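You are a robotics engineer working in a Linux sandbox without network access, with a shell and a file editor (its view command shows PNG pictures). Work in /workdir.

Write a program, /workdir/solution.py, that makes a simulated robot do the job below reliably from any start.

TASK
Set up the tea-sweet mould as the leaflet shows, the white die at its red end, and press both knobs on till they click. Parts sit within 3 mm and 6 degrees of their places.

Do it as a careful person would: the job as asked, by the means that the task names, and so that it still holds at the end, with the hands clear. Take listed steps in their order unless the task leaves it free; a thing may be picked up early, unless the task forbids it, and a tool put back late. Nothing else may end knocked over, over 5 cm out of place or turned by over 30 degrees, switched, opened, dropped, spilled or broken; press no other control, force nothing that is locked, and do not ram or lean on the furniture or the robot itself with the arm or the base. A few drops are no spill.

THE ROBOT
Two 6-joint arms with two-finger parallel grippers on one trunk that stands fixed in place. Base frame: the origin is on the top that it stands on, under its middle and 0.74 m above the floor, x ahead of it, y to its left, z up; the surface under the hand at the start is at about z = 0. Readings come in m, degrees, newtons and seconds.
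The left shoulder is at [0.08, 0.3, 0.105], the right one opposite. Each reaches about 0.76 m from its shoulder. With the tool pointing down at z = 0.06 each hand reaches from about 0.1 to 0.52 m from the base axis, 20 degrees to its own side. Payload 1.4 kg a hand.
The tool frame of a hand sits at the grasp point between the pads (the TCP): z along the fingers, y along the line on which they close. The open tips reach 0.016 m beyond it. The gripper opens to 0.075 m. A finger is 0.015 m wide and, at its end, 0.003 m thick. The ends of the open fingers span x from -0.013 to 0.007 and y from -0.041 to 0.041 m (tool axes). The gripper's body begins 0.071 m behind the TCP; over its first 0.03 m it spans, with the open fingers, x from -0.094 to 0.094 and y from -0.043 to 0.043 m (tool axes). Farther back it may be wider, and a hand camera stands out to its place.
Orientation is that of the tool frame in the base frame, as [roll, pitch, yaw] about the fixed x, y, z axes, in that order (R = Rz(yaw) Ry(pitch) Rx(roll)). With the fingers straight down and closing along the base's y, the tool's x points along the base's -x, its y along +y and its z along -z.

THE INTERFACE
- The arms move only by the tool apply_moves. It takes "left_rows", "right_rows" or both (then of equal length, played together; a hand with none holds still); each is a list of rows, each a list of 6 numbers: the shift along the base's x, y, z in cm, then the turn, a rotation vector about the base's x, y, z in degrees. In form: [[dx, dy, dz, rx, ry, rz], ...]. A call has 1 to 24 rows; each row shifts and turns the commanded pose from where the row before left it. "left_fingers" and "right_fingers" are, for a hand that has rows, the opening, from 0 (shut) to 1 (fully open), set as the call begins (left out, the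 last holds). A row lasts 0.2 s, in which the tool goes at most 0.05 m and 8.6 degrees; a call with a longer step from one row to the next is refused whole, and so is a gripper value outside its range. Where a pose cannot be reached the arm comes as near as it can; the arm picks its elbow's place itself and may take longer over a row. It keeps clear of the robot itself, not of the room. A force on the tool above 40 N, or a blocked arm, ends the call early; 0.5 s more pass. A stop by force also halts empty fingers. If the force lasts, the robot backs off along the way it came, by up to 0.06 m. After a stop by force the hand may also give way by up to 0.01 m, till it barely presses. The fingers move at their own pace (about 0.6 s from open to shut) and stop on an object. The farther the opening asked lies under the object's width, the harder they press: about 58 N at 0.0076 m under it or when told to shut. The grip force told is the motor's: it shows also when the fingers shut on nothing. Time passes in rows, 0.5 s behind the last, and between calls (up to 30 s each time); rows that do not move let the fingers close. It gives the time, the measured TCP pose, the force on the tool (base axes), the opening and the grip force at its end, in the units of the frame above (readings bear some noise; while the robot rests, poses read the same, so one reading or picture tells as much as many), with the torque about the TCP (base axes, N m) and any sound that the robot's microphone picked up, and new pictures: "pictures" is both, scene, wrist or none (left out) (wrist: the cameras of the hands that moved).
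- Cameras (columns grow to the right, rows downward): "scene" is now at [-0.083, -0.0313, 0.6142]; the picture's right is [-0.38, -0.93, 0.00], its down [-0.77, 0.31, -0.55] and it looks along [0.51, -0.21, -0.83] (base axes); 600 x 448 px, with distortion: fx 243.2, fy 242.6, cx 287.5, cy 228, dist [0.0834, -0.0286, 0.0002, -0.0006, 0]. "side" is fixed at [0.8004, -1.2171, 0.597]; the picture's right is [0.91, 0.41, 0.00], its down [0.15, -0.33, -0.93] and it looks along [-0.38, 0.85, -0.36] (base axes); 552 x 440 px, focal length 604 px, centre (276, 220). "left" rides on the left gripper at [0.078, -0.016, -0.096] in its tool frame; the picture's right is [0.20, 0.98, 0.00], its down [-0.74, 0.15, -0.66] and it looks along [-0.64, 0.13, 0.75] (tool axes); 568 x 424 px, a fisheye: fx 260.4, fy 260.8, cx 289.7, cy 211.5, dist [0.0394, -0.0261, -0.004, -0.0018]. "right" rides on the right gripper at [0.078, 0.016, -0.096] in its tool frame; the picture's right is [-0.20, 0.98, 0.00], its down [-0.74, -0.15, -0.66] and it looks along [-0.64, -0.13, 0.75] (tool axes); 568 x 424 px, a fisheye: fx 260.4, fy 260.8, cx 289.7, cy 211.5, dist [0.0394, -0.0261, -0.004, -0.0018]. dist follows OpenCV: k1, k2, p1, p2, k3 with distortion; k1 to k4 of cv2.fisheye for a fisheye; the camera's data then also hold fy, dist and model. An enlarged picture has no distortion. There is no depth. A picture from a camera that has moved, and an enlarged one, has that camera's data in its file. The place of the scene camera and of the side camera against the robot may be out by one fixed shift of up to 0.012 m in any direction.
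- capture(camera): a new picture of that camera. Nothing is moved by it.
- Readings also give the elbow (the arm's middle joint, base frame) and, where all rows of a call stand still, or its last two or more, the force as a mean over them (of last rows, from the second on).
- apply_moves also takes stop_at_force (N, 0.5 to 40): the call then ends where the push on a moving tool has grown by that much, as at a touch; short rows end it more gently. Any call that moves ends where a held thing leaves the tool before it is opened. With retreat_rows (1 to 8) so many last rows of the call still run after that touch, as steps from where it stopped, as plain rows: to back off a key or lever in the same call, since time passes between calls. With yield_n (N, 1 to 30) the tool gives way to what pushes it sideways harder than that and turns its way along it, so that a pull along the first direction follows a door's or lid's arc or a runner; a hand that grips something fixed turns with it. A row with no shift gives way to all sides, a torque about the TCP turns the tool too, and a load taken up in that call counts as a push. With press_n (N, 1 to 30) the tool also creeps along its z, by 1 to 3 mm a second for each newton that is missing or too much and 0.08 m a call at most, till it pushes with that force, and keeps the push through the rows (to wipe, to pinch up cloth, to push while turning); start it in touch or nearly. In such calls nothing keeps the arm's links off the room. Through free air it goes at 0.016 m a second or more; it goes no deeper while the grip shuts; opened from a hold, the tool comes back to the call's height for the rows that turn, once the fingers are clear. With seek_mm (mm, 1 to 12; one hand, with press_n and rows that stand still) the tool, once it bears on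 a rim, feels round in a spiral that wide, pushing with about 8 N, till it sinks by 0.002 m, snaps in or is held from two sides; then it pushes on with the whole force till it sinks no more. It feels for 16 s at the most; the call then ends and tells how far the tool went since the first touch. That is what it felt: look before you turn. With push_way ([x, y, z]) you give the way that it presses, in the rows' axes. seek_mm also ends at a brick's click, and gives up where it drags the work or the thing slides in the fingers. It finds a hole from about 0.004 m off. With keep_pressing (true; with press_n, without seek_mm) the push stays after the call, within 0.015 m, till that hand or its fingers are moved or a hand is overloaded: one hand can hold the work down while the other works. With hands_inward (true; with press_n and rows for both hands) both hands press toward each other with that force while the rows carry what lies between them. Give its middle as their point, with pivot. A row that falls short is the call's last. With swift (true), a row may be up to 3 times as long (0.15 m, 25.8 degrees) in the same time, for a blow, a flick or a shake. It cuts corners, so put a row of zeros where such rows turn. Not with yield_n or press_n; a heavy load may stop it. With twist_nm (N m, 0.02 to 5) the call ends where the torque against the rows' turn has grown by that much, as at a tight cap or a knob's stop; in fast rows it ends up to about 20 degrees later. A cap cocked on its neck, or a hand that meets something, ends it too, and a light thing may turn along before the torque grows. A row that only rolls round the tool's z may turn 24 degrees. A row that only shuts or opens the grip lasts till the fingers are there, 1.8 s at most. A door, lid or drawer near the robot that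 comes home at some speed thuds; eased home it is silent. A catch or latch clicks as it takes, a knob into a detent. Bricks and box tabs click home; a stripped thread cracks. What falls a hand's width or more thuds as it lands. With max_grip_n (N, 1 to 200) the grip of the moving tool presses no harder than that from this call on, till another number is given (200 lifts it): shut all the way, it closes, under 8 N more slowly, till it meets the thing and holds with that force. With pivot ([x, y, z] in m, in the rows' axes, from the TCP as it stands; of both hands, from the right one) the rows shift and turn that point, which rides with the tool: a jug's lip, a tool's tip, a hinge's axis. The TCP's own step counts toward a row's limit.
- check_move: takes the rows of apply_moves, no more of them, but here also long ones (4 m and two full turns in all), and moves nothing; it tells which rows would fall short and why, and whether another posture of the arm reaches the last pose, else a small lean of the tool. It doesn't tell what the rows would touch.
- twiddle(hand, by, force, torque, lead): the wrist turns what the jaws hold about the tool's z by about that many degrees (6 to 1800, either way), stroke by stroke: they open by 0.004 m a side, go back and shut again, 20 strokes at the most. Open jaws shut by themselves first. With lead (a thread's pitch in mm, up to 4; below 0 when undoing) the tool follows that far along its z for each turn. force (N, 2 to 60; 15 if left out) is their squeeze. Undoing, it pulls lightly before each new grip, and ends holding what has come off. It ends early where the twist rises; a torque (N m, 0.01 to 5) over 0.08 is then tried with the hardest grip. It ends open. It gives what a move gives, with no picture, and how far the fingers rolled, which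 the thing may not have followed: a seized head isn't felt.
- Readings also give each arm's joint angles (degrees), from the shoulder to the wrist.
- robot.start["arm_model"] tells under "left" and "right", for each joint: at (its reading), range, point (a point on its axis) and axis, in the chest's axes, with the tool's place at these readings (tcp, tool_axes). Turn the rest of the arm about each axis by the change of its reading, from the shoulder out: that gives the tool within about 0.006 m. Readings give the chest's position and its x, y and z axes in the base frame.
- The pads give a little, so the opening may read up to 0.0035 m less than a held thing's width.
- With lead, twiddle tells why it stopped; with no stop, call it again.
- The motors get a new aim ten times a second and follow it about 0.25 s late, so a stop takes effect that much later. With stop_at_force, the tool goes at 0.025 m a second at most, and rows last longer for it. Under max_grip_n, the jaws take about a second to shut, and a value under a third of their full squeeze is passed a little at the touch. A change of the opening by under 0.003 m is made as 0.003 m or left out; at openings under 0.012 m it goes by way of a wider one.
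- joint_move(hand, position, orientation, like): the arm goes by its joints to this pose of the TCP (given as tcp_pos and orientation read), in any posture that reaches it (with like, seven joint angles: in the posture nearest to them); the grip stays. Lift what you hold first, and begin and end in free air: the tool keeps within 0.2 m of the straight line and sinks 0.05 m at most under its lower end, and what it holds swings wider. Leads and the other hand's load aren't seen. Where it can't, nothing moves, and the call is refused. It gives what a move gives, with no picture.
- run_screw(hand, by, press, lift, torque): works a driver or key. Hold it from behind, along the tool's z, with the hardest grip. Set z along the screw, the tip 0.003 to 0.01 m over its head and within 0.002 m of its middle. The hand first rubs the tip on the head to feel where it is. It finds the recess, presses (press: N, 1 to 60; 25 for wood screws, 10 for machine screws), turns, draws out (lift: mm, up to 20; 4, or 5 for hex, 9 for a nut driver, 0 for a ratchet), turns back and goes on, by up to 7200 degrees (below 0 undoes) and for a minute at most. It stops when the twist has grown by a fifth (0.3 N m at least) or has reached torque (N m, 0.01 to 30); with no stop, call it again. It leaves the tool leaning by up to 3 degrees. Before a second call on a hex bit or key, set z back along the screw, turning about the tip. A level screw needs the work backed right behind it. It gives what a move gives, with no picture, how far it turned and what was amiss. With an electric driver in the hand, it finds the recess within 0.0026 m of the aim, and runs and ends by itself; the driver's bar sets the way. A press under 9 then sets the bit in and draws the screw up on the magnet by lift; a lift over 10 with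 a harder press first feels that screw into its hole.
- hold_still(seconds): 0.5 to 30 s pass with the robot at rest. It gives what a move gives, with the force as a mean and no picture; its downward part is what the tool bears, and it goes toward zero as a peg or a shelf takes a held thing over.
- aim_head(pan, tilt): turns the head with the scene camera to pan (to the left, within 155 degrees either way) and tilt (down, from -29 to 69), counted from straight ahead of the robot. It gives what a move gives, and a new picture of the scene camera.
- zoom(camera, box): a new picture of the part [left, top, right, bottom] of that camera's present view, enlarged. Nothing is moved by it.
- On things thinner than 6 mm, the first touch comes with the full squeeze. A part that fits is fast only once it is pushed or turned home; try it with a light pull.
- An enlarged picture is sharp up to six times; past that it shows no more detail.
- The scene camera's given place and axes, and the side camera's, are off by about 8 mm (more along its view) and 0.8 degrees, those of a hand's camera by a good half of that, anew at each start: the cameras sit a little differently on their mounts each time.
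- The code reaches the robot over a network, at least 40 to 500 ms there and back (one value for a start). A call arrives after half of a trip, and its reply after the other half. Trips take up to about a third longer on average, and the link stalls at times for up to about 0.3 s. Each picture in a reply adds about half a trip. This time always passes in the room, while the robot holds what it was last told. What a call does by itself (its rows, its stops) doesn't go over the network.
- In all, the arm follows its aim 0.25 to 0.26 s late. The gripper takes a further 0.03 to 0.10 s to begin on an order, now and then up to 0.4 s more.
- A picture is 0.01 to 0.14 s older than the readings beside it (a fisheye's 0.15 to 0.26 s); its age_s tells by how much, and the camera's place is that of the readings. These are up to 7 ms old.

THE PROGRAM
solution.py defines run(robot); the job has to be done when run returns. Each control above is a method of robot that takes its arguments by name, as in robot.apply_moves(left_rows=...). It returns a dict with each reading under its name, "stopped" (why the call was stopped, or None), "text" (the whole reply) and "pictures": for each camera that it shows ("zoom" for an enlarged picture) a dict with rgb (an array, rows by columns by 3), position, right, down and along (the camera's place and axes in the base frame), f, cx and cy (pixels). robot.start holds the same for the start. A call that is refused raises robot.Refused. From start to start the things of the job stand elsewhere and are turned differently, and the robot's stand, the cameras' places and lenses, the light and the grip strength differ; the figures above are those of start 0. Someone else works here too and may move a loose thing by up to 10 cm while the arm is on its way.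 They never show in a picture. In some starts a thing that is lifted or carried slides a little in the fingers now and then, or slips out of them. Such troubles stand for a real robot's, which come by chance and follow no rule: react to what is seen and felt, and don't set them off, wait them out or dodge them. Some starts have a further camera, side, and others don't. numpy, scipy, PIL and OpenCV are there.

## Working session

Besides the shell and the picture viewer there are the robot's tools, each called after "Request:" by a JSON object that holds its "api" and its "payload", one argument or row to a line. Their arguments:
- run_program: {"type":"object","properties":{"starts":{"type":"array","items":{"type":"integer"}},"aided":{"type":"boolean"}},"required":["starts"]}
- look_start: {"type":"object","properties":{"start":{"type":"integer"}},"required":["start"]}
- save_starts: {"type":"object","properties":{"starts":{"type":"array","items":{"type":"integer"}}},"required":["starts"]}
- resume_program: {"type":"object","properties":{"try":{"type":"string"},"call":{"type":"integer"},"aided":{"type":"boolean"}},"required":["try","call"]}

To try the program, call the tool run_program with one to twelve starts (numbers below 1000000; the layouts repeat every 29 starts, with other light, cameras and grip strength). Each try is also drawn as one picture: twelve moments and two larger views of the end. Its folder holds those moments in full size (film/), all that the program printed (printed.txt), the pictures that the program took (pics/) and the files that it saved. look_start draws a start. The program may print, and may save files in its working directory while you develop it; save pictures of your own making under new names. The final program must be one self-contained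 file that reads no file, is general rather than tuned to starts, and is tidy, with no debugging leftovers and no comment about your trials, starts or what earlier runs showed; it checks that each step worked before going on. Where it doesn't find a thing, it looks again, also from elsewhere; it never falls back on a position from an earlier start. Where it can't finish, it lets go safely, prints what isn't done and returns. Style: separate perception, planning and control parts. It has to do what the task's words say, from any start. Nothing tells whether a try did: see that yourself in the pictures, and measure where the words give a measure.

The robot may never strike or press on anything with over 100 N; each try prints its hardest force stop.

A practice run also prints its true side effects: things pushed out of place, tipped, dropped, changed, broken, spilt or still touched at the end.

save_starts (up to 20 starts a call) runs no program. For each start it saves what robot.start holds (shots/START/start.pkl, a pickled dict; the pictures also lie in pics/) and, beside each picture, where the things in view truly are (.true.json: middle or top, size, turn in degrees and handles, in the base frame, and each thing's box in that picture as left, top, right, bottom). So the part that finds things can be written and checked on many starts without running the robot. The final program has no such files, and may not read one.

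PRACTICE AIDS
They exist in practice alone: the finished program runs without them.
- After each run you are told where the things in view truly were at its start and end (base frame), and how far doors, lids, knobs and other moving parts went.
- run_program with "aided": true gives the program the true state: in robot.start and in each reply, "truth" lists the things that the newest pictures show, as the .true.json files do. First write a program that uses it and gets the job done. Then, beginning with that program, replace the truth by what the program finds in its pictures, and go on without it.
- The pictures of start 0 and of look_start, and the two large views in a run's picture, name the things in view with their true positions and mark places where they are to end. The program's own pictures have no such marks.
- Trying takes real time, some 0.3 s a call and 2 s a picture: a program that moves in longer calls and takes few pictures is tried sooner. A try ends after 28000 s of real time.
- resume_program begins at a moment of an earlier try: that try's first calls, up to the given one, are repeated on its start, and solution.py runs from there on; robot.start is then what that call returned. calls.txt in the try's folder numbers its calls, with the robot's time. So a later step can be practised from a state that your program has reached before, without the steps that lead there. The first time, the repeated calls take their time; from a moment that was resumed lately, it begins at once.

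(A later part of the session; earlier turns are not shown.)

```bash
cd /workdir; cat src/e_eyes.py
```

```text
# =====================================================================================================
# Perception: calibrating the arms, and finding and measuring the parts
# =====================================================================================================

@dataclass
class Sighting:
    """A fitted shape as a camera saw it, for the calibration."""
    q: np.ndarray
    T: np.ndarray
    weights: np.ndarray

    @classmethod
    def of(cls, q, view, fit, shift_noise, turn_noise):
        axes = np.kron(np.eye(2), fit.T[:3, :3])
        spread = np.linalg.inv(axes.T @ fit.information @ axes + np.eye(6)) + np.diag(spreads(shift_noise, turn_noise) ** 2)
        return cls(q, inv(view.T) @ fit.T, np.linalg.cholesky(np.linalg.inv(spread)).T)

    def miss(self, T):
        return self.weights @ untwist(inv(self.T) @ T)


def spreads(mm, degrees):
    return np.r_[np.ones(3) * mm * MM, np.ones(3) * degrees * DEG]


MOUNT_SPREAD = spreads((3, 3, 5), 0.45)
SCENE_SPREAD = spreads((9, 9, 12), 0.8)
STAND_SPREAD = spreads((9, 5, 4), (0.5, 1.0, 0.4))
JOINT_SPREAD = np.radians((0.6, 0.5, 0.6, 3, 1.5, 3.5))
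ON_TABLE = spreads((20, 20, 0.4), (0.4, 0.4, 12))       # how freely a resting part is fitted
ON_MOULD = spreads((20, 20, 5), (0.7, 0.7, 12))
IN_GROOVE = spreads((4, 0.6, 0.3), (0.3, 0.2, 0.5))
FAR_REACHES = (10, 7, 5, 3, 2, 1.2, 0.8, 0.8)


def calibrate(model, moulds, fingers, guess, guess_spread):
    """Sets the model's errors so that they explain the sightings. Gives the mould's pose."""
    foot = pose(p=model.kinematics.foot)

    def adopt(x):
        model.offsets, model.mount_error = x[:6] * JOINT_SPREAD, twist(x[6:12] * MOUNT_SPREAD)
        model.stand = foot @ twist(x[12:18] * STAND_SPREAD) @ inv(foot)
        along, across, yaw = x[18:] * guess_spread
        return guess @ flat_pose(along, across, 0, yaw)

    def misses(x):
        mould = adopt(x)
        tool = inv(model.given_mount @ model.mount_error)
        return np.concatenate([x] + [seen.miss(inv(model.camera(seen.q)) @ mould) for seen in moulds]
                              + [seen.miss(tool) for seen in fingers])

    start = least_squares(misses, np.zeros(21), xtol=1e-4).x
    return adopt(least_squares(misses, start, loss="soft_l1", f_scale=2, xtol=1e-4).x)


@dataclass
class Find:
    score: float
    T: np.ndarray


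def groundings(kind, view, T):
    """The pose moved along the line of sight until the part stands on the table and in a tray, the likelier first."""
    beside = apply(T, kind.probes(apply(inv(T), view.eye))[1])
    pixels = view.project(beside)
    weights = np.exp(-beside[:, 2] / (10 * MM)) * view.shows(pixels)
    on_table = view.has_table_hue(pixels) @ weights > 0.35 * weights.sum()
    floors = [0.0] if kind is BOARD else [0.0, TRAY_FLOOR] if on_table else [TRAY_FLOOR, 0.0]
    ray = (T[:3, 3] - view.eye) / (T[2, 3] - view.eye[2])
    return [pose(T[:3, :3], view.eye + ray * (floor + kind.depth(T) - view.eye[2])) for floor in floors]


def rated(kind, views, T, spread):
    fit = (fit_plank if kind is BOARD else fit_pose)(kind, views, T, spread)
    colour = max(colour_match(kind, view, fit.T)[0] for view in views)
    return Find(np.sqrt(colour * fit.matched / max(fit.shown, 50)), fit.T)


def distinct(finds, kind):
    """The best of each group of finds that lie in one place, best first."""
    kept = []
    for find in sorted(finds, key=lambda find: -find.score):
        if all(kind.solid.distance(apply(inv(other.T) @ find.T, kind.skin * 0.6)).min() > 0 for other in kept):
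            kept.append(find)
    return kept


def best_fit(shape, views, starts, spread, prior, axes=None, reaches=FAR_REACHES):
    return max((fit_pose(shape, views, start, spread, prior, axes, reaches) for start in starts), key=lambda fit: fit.quality)


def fit_plank(plank, views, guess, spread, axes=None, starts=None):
    """Fits the mould or the board. Their holes repeat, so a poor fit is tried again one hole further."""
    fit = best_fit(plank, views, starts or [guess], spread, guess, axes)
    if fit.good(100, 0.93):
        return fit
    return best_fit(plank, views, [fit.T @ flat_pose(x * MM, 0) for x in (0, -42, -21, 21, 42)], spread, guess, axes)


def fit_leaflet(view, starts):
    """The leaflet's pose, if one of these starts leads to it."""
    spread, reaches = spreads((40, 40, 15), (1, 1, 8)), (30, 30, 25, 20, 14, 10, 7, 5)
    fits = [fit_pose(LEAFLET, [view], T, spread, reaches=reaches) for T in starts]
    dbg("leaflet", [], [], [round(fit.quality, 2) for fit in fits]) #DBG
    best = max(fits, key=lambda fit: fit.quality, default=None)
    if best is None or best.quality < 0.52:
        return None
    T = levelled(best.T)
    starts = [T @ flat_pose(0, y * MM, 0, yaw * DEG) for y in (-8, 0, 8) for yaw in (-2, 0, 2)]
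    return levelled(best_fit(LEAFLET, [view], starts, spreads((20, 20, 0.3), (0.05, 0.05, 5)), T, reaches=(7, 5, 4, 4)).T)


class Eyes:
    """Takes the pictures and keeps the world up to date."""

    WEAK, GOOD, SURE = 0.4, 0.6, 0.85       # scores of finds
    CLOSE = 0.25                            # from this near, a part's size tells how far off it is
    GRID = np.stack(np.meshgrid(np.arange(-0.1, 1.0, 0.005), np.arange(-0.9, 0.9, 0.005), 0.0), -1)[:, :, 0]

    def __init__(self, robot, world):
        self.robot, self.world = robot, world
        self.tints = {}
        self.scene_error = np.eye(4)
        self.table = None       # its outline
        self.bare = None        # places on it with nothing around them
        self.spots = None       # those that are well in sight, to set things down
        self.decoys = []        # kinds and poses that did not stand up to a closer look
        self.glimpses = {}      # for each kind, the poses of its last finds that were too weak to count
        self.scout = None       # the arm whose camera stands in for the head's, if that one makes out too little
        self.ready = False      # whether the table can be surveyed

    # ----- pictures -----

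    def picture(self, camera, T=None, bodies=()):
        picture = self.robot.capture(camera=camera)["pictures"][camera]
        dbg_dazzle(camera, picture) #DBG
        view = View(picture, camera_pose(picture) @ self.scene_error if T is None else T)
        view.hide(bodies)
        self.tints[camera] = view.balance(self.tints.get(camera))
        return view

    def enlarged(self, camera, view, points):
        pixels = view.project(points)
        middle, half = (pixels.max(0) + pixels.min(0)) / 2, np.maximum(np.ptp(pixels, axis=0) / 2, 45)
        middle = np.clip(middle, 45, view.size - 45)
        box = np.r_[np.maximum(middle - half, 0), np.minimum(middle + half, view.size)]
        zoom = View(self.robot.zoom(camera=camera, box=[int(side) for side in box])["pictures"]["zoom"], view.T)
        zoom.table = view.table
        return zoom

    @staticmethod
    def hand_bodies(arm, sides=(-1, 1)):
        return [apply(arm.tool, body) for body in Hand(arm.opening).bodies(sides)]

    def hand_view(self, arm):
        return self.picture(arm.hand, arm.model.camera(arm.q), self.hand_bodies(arm))

    def hand_views(self, arm, points):
        """The hand camera's picture, and the part of it around these points enlarged."""
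        view = self.hand_view(arm)
        return [view, self.enlarged(arm.hand, view, points)]

    def overview(self):
        """A picture of the table, from the head or from the hand that stands in for it."""
        view = self.hand_view(self.scout) if self.scout else self.picture("scene")
        view.blind = view.hidden
        return view

    def detail(self, overview, points):
        """The part of an overview around these points, enlarged."""
        view = self.enlarged(self.scout.hand if self.scout else "scene", overview, points)
        view.hide(self.hand_bodies(self.scout) if self.scout else ())
        view.blind = view.hidden
        return view

    def in_front(self, view, T, but=()):
        """The bodies of the known things that may hide something at T."""
        bodies = [body for part in self.world.parts if part not in but for body in part.bodies()
                  if part.kind is not BOARD and gap(part.T, view.T) < gap(T, view.T)]
        return bodies + [apply(self.world.leaflet, LEAFLET.solid.vertices)]

    def refine(self, kind, views, T):
        """Fits a part that rests near T, and rates the result."""
        if self.world.floor_at(T[:3, 3]):
            finds = [rated(kind, views, T, ON_MOULD)]
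        else:
            likely, *others = groundings(kind, views[0], T)
            finds = [rated(kind, views, likely, ON_TABLE)]
            if finds[0].score < self.SURE and gap(T, views[0].T) < self.CLOSE:
                finds += [rated(kind, views, other, ON_TABLE) for other in others]
        for find in finds:
            find.score -= 0.25 * self.world.cuts_mould(kind, find.T)
        return max(finds, key=lambda find: find.score + 0.1 * (find is finds[0]))

    # ----- overviews -----

    def seen_bare(self, view):
        """For each place of the grid, whether the view shows bare table there."""
        pixels = view.project(self.GRID)
        return (view.lookup(view.share("table"), pixels) > 0.4) & view.shows(pixels)

    def find_table(self, bare):
        """Outlines the table, a rectangle around the bare patches that come near the robot, and notes where it is bare."""
        grid, bare = self.GRID, bare.astype(np.uint8)
        patches = cv2.morphologyEx(bare, cv2.MORPH_OPEN, np.ones((7, 7)))
        labels = cv2.connectedComponents(patches)[1]
        near = cv2.findNonZero(np.isin(labels, labels[(np.linalg.norm(grid, axis=2) < 0.35) & (patches > 0)]).astype(np.uint8))
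        top = cv2.fillConvexPoly(np.zeros_like(bare), cv2.boxPoints(cv2.minAreaRect(near)).round().astype(np.int32), 1)
        self.table = ConvexHull(grid[patches & top > 0][:, :2]).equations
        room = cv2.distanceTransform(cv2.morphologyEx(bare & top, cv2.MORPH_CLOSE, np.ones((2, 2))), cv2.DIST_L2, 3)
        self.bare = grid[room > 8]
        self.spots = self.bare[(self.bare[:, 0] > 0.09) & (abs(self.bare[:, 1] + 0.13) < 0.49)]

    def on_table(self, points):
        return (points[:, :2] @ self.table[:, :2].T + self.table[:, 2]).max(1) < -8 * MM

    def clutter_around(self, part, views):
        """The places on and around the table that are not seen to be bare, other than those that this part hides."""
        self.find_obstacles_again(views[0])
        places, taken = self.GRID.reshape(-1, 3), np.ones(self.GRID.shape[:2], np.uint8)
        for view in views:
            pixels = view.project(self.GRID)
            view.hide([apply(self.world.leaflet, LEAFLET.solid.vertices)])
            bare, shown = self.seen_bare(view), view.shows(pixels)
            view.hide([apply(part.T, part.kind.solid.vertices * 1.15)])
            taken[bare | shown & ~view.shows(pixels)] = 0
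        return places[(cv2.morphologyEx(taken, cv2.MORPH_OPEN, np.ones((2, 2))).ravel() > 0) | ~self.on_table(places)]

    def find_leaflet(self, view):
        """The leaflet's pose: near its last one, or else anywhere on the table."""
        near = None if self.world.leaflet is None else fit_leaflet(view, [self.world.leaflet])
        return fit_leaflet(view, [T for _, T in search(LEAFLET, view, self.on_table, 0.0)[:5]]) if near is None else near

    def hiding_places(self, kind):
        """Places to search for a part: where it was glimpsed, and all over the table, the most cluttered first."""
        grid = np.array(list(itertools.product(np.arange(0.1, 0.9, 0.12), np.arange(-0.76, 0.8, 0.12), [0.0])))
        grid, tried = grid[self.on_table(grid)], []
        for place in sorted(grid, key=lambda place: (np.linalg.norm(self.bare - place, axis=1) < 0.08).sum()):
            for T in self.glimpses.pop(kind, ()):
                if all(gap(T, other) > 0.04 for other in tried):
                    tried.append(T)
                    yield T[:3, 3] * (1, 1, 0)
            yield place

    def find_fixtures(self, view):
        """Finds the mould and the leaflet in an overview. Tells whether it did."""
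        bare = self.seen_bare(view)
        if bare[np.linalg.norm(self.GRID, axis=2) < 0.35].mean() < 0.05:
            return False
        self.find_table(bare)
        moulds = search(MOULD, view, self.on_table, 0.0)
        if not moulds:
            return False
        T = moulds[0][1]
        band = np.array([(x, y, MOULD_TOP) for x in range(150, 220, 4) for y in (-20, 0, 20)]) * MM
        reds = [view.lookup(view.share("red"), view.project(apply(T, band * (end, 1, 1)))).sum() for end in (-1, 1)]
        T = T @ flat_pose(0, 0, 0, np.pi * np.argmax(reds))
        fit = fit_plank(MOULD, [view], T, spreads(30, 5) if self.scout else spreads((30, 30, 8), (1, 1, 5)))
        dbg("mould", [view], [(MOULD, fit.T)], fit.matched, fit.shown, reds, fit.T[:3, 3] * 1000, untwist(inv(levelled(fit.T)) @ fit.T) * S6) #DBG
        if max(reds) < 2 or not fit.good(100, 0.4):
            return False
        mould = levelled(fit.T)
        if self.scout:      # the wrist is degrees off its readings; that shows, as the mould lies flat on the table
            model, q = self.scout.model, self.scout.q
            mould = calibrate(model, [Sighting.of(q, view, fit, 1.0, 0.2)], [], mould, (0.1, 0.1, 10 * DEG))
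            view.T = model.camera(q)
        leaflet = self.find_leaflet(view)
        if leaflet is not None:
            self.world.mould, self.world.leaflet = mould, leaflet
            dbg("fixtures", [view], [(MOULD, mould), (LEAFLET, leaflet)], mould[:2, 3] * 1000, yaw_of(mould) / DEG, apply(leaflet, (0, 0.09, 0)) * 1000, yaw_of(leaflet) / DEG) #DBG
        return leaflet is not None

    def register_scene(self):
        """Corrects the head camera's place, so that it sees the mould where the hand's camera did."""
        view = self.picture("scene")
        mould = self.world.mould
        zoom = self.enlarged("scene", view, apply(mould, MOULD.solid.vertices * 1.25))
        starts = turned_guesses(MOULD, view, mould, 3) + [mould]
        fit = fit_plank(MOULD, [zoom], mould, SCENE_SPREAD, view.T, starts)
        dbg("register", [zoom], [(MOULD, fit.T)], fit.matched, fit.shown, untwist(inv(view.T) @ mould @ inv(fit.T) @ view.T) * S6) #DBG
        if fit.good(150, 0.7):
            self.scene_error = self.scene_error @ inv(view.T) @ mould @ inv(fit.T) @ view.T
        self.ready = True

    def find_mould_again(self, wide):
        """Follows the mould if it has been moved."""
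        old, assembly = self.world.mould, self.world.assembly()
        zoom = self.detail(wide, apply(old, MOULD.solid.vertices * 1.5))
        fit = fit_plank(assembly, [zoom], old, ON_TABLE)
        if not fit.good(150, 0.75):
            hits = [T @ flat_pose(0, 0, 0, np.pi * (T[:3, 0] @ old[:3, 0] < 0))
                    for kind in (MOULD, BOARD) for _, T in search(kind, wide, self.on_table, 0.0)[:2]]
            fit = fit_plank(assembly, [zoom], old, ON_TABLE * (3, 3, 1, 1, 1, 1), starts=[fit.T, *map(levelled, hits)])
        dbg("mould again", [zoom], [(assembly, fit.T)], fit.matched, fit.shown, untwist(inv(old) @ fit.T) * S6) #DBG
        if fit.good(150, 0.6) and np.linalg.norm(untwist(inv(old) @ fit.T) / spreads(5, 1.5)) > 1:
            self.world.move_mould(fit.T)

    def find_obstacles_again(self, wide):
        leaflet = self.find_leaflet(wide)
        if leaflet is not None:
            self.world.leaflet = leaflet
        starts = [flat_pose(x * MM, y * MM) for x in (-14, 0, 14) for y in (-14, 0, 14)]
        mast = best_fit(MAST, [wide], starts, spreads((15, 15, 1), 0.5), np.eye(4), reaches=FAR_REACHES[:4])
        dbg("mast", [], [], mast.matched, mast.shown, mast.quality, mast.T[:3, 3] * 1000) #DBG
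        if mast.good(35, 0.6):
            self.world.mast = levelled(mast.T)

    def survey(self, overviews):
        """Looks over the table for the loose parts whose places are unknown. The first overview shows the fixtures."""
        corners, bare = np.array(list(itertools.product((-0.2, 0.2), (-0.2, 0.2), (0.0, 0.04)))), False
        middles = np.array(list(itertools.product((0.26, 0.6), (-0.45, -0.12, 0.2), [0.0])))
        for count, wide in enumerate(overviews):
            bare = bare | self.seen_bare(wide)
            self.find_table(bare)
            if count == 0:
                self.find_mould_again(wide)
                self.find_obstacles_again(wide)
            tiles = [self.detail(wide, corners + middle) for middle in middles[wide.shows(wide.project(middles))]]
            self.find_missing(lambda kind: [wide] if kind is BOARD else tiles)
            dbg("survey", tiles, [(p.kind, p.T) for p in self.world.parts if p.T is not None] + [(LEAFLET, self.world.leaflet)]) #DBG

    def find_missing(self, views_for, bodies=()):
        for kind in (BOARD, STICK, KNOB, *DIES):
            missing = [part for part in self.world.loose(kind) if part.T is None]
            if missing:
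                finds = self.finds(kind, views_for(kind), self.on_table, bodies)
                dbg("finds " + kind.name, [], [], [(round(f.score, 2), *(f.T[:3, 3] * 1000).round().tolist(), round(f.T[2, 2])) for f in finds[:3]]) #DBG
                self.glimpses[kind] = [find.T for find in finds[:len(missing) + 1] if self.WEAK < find.score <= self.GOOD]
                for part, find in zip(missing, finds):
                    if find.score > self.GOOD:
                        part.T = kind.at_rest(find.T)

    def finds(self, kind, views, allowed, bodies=(), but=()):
        """Parts of this kind in these pictures, other than the known ones."""
        known = [body for part in self.world.parts if part not in but and part.kind.colour == kind.colour
                 for body in part.bodies()]
        finds = []
        for view in views:
            view.hide([*bodies, *known, apply(self.world.leaflet, LEAFLET.solid.vertices)])
            for floor in self.world.floors():
                hits = search(kind, view, lambda points: allowed(points) & (self.world.floor_at(points) == floor),
                              floor or TRAY_FLOOR / 2, kind.rests)
                for _, T in hits[:6]:
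                    find = self.refine(kind, [view], T)
                    find.score -= lying(find.T) * (0.07 if gap(T, view.T) < self.CLOSE else 0.15)
                    find.score -= 0.12 * sum(decoy is kind and gap(place, find.T) < 0.03 for decoy, place in self.decoys)
                    finds.append(find)
        return distinct([find for find in finds if self.on_table(find.T[None, :3, 3])[0]], kind)

    def doubt(self, part, T):
        """Forgets a part's place, and trusts finds there less from now on."""
        self.decoys.append((part.kind, T))
        part.T = None

    # ----- the hands' cameras -----

    def sight_mould(self, arm, moulds, fingers):
        """Adds what this hand's camera now shows of the mould and of the fingers to the calibration's lists."""
        view, assembly = self.hand_view(arm), self.world.assembly()
        guess, spread = self.world.mould, spreads((20, 20, 15), 5)
        fit = fit_plank(assembly, [view], guess, spread, view.T)
        if not fit.good(100, 0.85):
            fit = fit_plank(assembly, [view], guess, spread, view.T, turned_guesses(MOULD, view, guess, 11, 6))
        dbg("calibration", [view], [(assembly, fit.T)], fit.matched, fit.shown, untwist(inv(guess) @ fit.T) * S6) #DBG
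        if fit.good(100, 0.78):
            moulds.append(Sighting.of(arm.q, view, fit, 1.0, 0.2))
        view.hide([])
        fit = fit_pose(Hand(arm.opening), [view], arm.tool, MOUNT_SPREAD, axes=view.T)
        if fit.good(60, 0.7):
            fingers.append(Sighting.of(arm.q, view, fit, 0.4, 0.3))

    def look_around(self, arm):
        """Looks from the hand for the loose parts whose places are unknown."""
        view = self.hand_view(arm)
        self.find_missing(lambda kind: [view], self.hand_bodies(arm))
        dbg("around", [view], [(p.kind, p.T) for p in self.world.loose() if p.T is not None]) #DBG

    def look_at(self, arm, part):
        """Measures a loose part, and its neighbours, from the hand. Tells whether it is there."""
        view, hand, kind = self.hand_view(arm), self.hand_bodies(arm), part.kind
        place = part.T[:3, 3]
        if kind.round and self.in_sight(view, hand, part) < 0.45:      # its neighbours hide it, so the last look stands
            return True
        for other in self.world.loose():
            if other is part or other.T is not None and np.linalg.norm(other.T[:3, 3] - place) < 0.16:
                self.track(view, hand, other, other is part)
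        if part.T is None:
            dbg("lost " + kind.name, [view], []) #DBG
            return False
        views = [view, self.enlarged(arm.hand, view, apply(part.T, kind.solid.vertices * 1.3))]
        for each in views:
            each.hide(hand + self.in_front(view, part.T, [part]))
        find = self.refine(kind, views, part.T)
        starts = kind.attitudes(part.T) if find.score < self.SURE else []
        if kind is STICK:       # the upper and the lower edge of its end look alike
            starts += [find.T @ flat_pose(x * MM, 0) for x in (-11, 11)]
        find = max([find] + [self.refine(kind, views, T) for T in starts], key=lambda find: find.score - 0.03 * lying(find.T))
        part.T = kind.at_rest(self.right_way_round(kind, views[1], find.T) if kind.round else find.T)
        if find.score > self.SURE:
            self.decoys = [(decoy, T) for decoy, T in self.decoys if gap(T, find.T) > 0.03]
        elif find.score < self.WEAK:
            self.doubt(part, part.T)
        dbg("look " + kind.name, views, [(kind, find.T)], find.score, find.T[:3, 3] * 1000, (find.T[:3, 3] - place) * 1000, round(find.T[2, 2], 2)) #DBG
        return part.T is not None

    def in_sight(self, view, hand, part):
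        """Hides in the view what is in front of the part, and gives the share of the part that is left."""
        view.hide(hand + self.in_front(view, part.T, [part]))
        return view.shows(view.project(apply(part.T, part.kind.skin))).mean()

    @staticmethod
    def right_way_round(kind, view, T):
        """The pose of a die or knob, by the end in view: a die has its flower on top, a knob its hole below."""
        ends = [T, T @ pose(rot(Y * np.pi))]
        near, far = ends if apply(inv(T), view.eye)[2] > 0 else ends[::-1]
        detail = relief(view, near @ pose(p=UP * kind.solid.half[1]))
        dbg("end " + kind.name, [], [], detail and float(detail * 100), near is T, round(T[2, 2])) #DBG
        if detail is None:
            return T
        return near if (detail < 0.018 if kind is KNOB else detail > 0.009) else far

    def track(self, view, hand, part, needed):
        """Follows a loose part in this view, also if it has been moved."""
        def near(points):
            return np.linalg.norm(points[:, :2] - last[:2, 3], axis=1) < 0.15

        if self.in_sight(view, hand, part) < 0.9 and not needed:
            return
        last, find = part.T, self.refine(part.kind, [view], part.T)
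        if find.score < 0.7:
            finds = self.finds(part.kind, [view], near, hand, [part])
            dbg("track " + part.kind.name, [], [], find.score, [(round(f.score, 2), round(gap(f.T, last) * 1000)) for f in finds[:2]]) #DBG
            find = max([find] + finds, key=lambda find: find.score - 0.5 * gap(find.T, last))
        if find.score > self.GOOD - 0.1 * needed:
            part.T = part.kind.at_rest(find.T)
        elif needed:
            self.doubt(part, last)

    def fit_load(self, arm, views):
        """Measures how the held part sits in the fingers."""
        kind, hold = arm.load.part.kind, arm.load.hold
        camera_side = arm.model.given_mount[1, 3]
        bodies = self.hand_bodies(arm, [np.sign(camera_side)] if abs(camera_side) > kind.width / 2 else [])
        for other, T in self.world.assembly().pieces if kind is not BOARD else ():
            body = apply(self.world.mould @ T, other.solid.vertices)
            if other.round and np.linalg.norm(body.mean(0) - views[0].eye) < gap(arm.held, views[0].T) - 10 * MM:
                bodies.append(body)
        for view in views:
            view.hide(bodies)
        fit = fit_pose(kind, views, arm.held, spreads((3, 0.6, 3), (0.6, 2, 0.6)), axes=arm.tool, reaches=FAR_REACHES[2:])
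        if not fit.good(60, 0.8):
            slides = itertools.product((-6 * MM, 0, 6 * MM), (0, 6 * MM, 12 * MM), (-12 * DEG, 0, 12 * DEG))
            starts = [arm.tool @ pose(rot(Y * turn), (x, 0, z)) @ inv(hold) for x, z, turn in slides]
            slid = best_fit(kind, views, starts, spreads((10, 0.6, 10), (1, 15, 1)), arm.held, arm.tool, FAR_REACHES[1:])
            dbg("slid?", [], [], (fit.matched, fit.shown), (slid.matched, slid.shown), fit.quality, slid.quality, untwist(inv(arm.tool) @ slid.T @ hold) * S6) #DBG
            fit = slid if slid.quality > fit.quality + 0.12 else fit
        return fit

    def fit_mould(self, arm, views, guess, spread, bodies):
        """Measures the mould as this hand's camera sees it; `bodies` hide some of it."""
        assembly, axes = self.world.assembly(), pose(p=arm.tool[:3, 3])
        for view in views:
            view.hide(self.hand_bodies(arm) + bodies)
        fit = fit_pose(assembly, views, guess, spread, axes=axes, reaches=FAR_REACHES[2:])
        if not fit.good(0, 0.75):
            moved = fit_plank(assembly, views, guess, spreads((15, 15, 4), (1, 1, 4)), axes)
            dbg("mould moved?", [], [], (fit.matched, fit.shown), (moved.matched, moved.shown), untwist(inv(guess) @ moved.T) * S6) #DBG
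            fit = moved if moved.matched > 80 and moved.quality > fit.quality + 0.08 else fit
        return fit

    def inspect(self, arm, mould, spread):
        """Measures the held part and the mould in the same pictures. Gives the mould's fit."""
        kind = arm.load.part.kind
        around = np.array(list(itertools.product((-0.03, 0.03), (-0.03, 0.03), (-0.035, 0.02))))
        views = self.hand_views(arm, arm.held[:3, 3] + around)
        load = self.fit_load(arm, views)
        base = self.fit_mould(arm, views, mould, spread, [apply(load.T, kind.solid.vertices)])
        dbg("inspect " + kind.name, views, [(self.world.assembly(), base.T), (kind, load.T)], (load.matched, load.shown), untwist(inv(arm.tool) @ load.T @ arm.load.hold) * S6, (base.matched, base.shown), untwist(inv(mould) @ base.T) * S6, unhide=True) #DBG
        if not load.good(40, 0.4):
            raise Mishap(f"the {kind.name} cannot be made out in the fingers")
        arm.load.hold = inv(load.T) @ arm.tool
        return base

    def check(self, arm, kind, seat, mould):
        """Measures a part that should lie at `seat` in the mould's frame. Gives its pose there, or None."""
        views = self.hand_views(arm, apply(mould @ seat, kind.solid.vertices * 1.6))
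        base = self.fit_mould(arm, views, mould, spreads(3, 1), [apply(mould @ seat, kind.solid.vertices)])
        for view in views:
            view.hide(self.hand_bodies(arm))
        screens = [(other, inv(seat) @ T) for other, T in self.world.assembly().pieces if T is not seat]
        shape, T = Group([(kind, np.eye(4))], screens), base.T @ seat
        covered = kind is STICK and self.world.seated(BOARD)
        fit = fit_pose(shape, views, T, spreads(1.5, 1), reaches=FAR_REACHES[3:])
        if covered or kind is STICK and (fit.T - T)[2, 3] < MM:       # down in its groove, it can only slide along
            fit = fit_pose(shape, views, T, IN_GROOVE, axes=T, reaches=FAR_REACHES[2:])
        if not fit.good(25, 0.6):
            starts = [T @ flat_pose(x * MM, 0, z * MM) for x in (-5, 0, 5) for z in (0, 5, 10)]
            other = best_fit(shape, views, starts, spreads(6, 6), T, reaches=FAR_REACHES[1:])
            dbg("misplaced?", [], [], (fit.matched, fit.shown), (other.matched, other.shown), untwist(inv(T) @ other.T) * S6) #DBG
            fit = other if other.quality > fit.quality + 0.2 else fit
        dbg("check " + kind.name, views, [(self.world.assembly(), base.T), (shape, fit.T)], (fit.matched, fit.shown), (base.matched, base.shown), untwist(inv(T) @ fit.T) * S6, colour_match(kind, views[1], fit.T), unhide=True) #DBG
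        if base.good(100, 0.7):
            self.world.move_mould(base.T)
        if fit.good(25, 0.45) and colour_match(kind, views[1], fit.T)[0] > (0.06 if covered else 0.17):
            return inv(base.T) @ fit.T
        return seat if colour_match(kind, views[1], T)[0] > 0.3 else None

    def slide_of(self, arm, stick, middle):
        """Measures how far a seated stick lies along its groove from `middle`."""
        found = self.check(arm, STICK, stick.seat, self.world.mould)
        if found is None:
            raise Mishap("a stick cannot be made out in its groove")
        slid = (inv(middle) @ found)[0, 3]
        if self.world.seated(BOARD):        # the stick's one end in view looks a little too long
            slid -= np.sign(apply(inv(stick.T), arm.tool[:3, 3])[0]) * 0.6 * MM
        dbg("slide", [], [], slid * 1000) #DBG
        self.world.settle(stick, middle @ flat_pose(slid, 0))
        return slid
```

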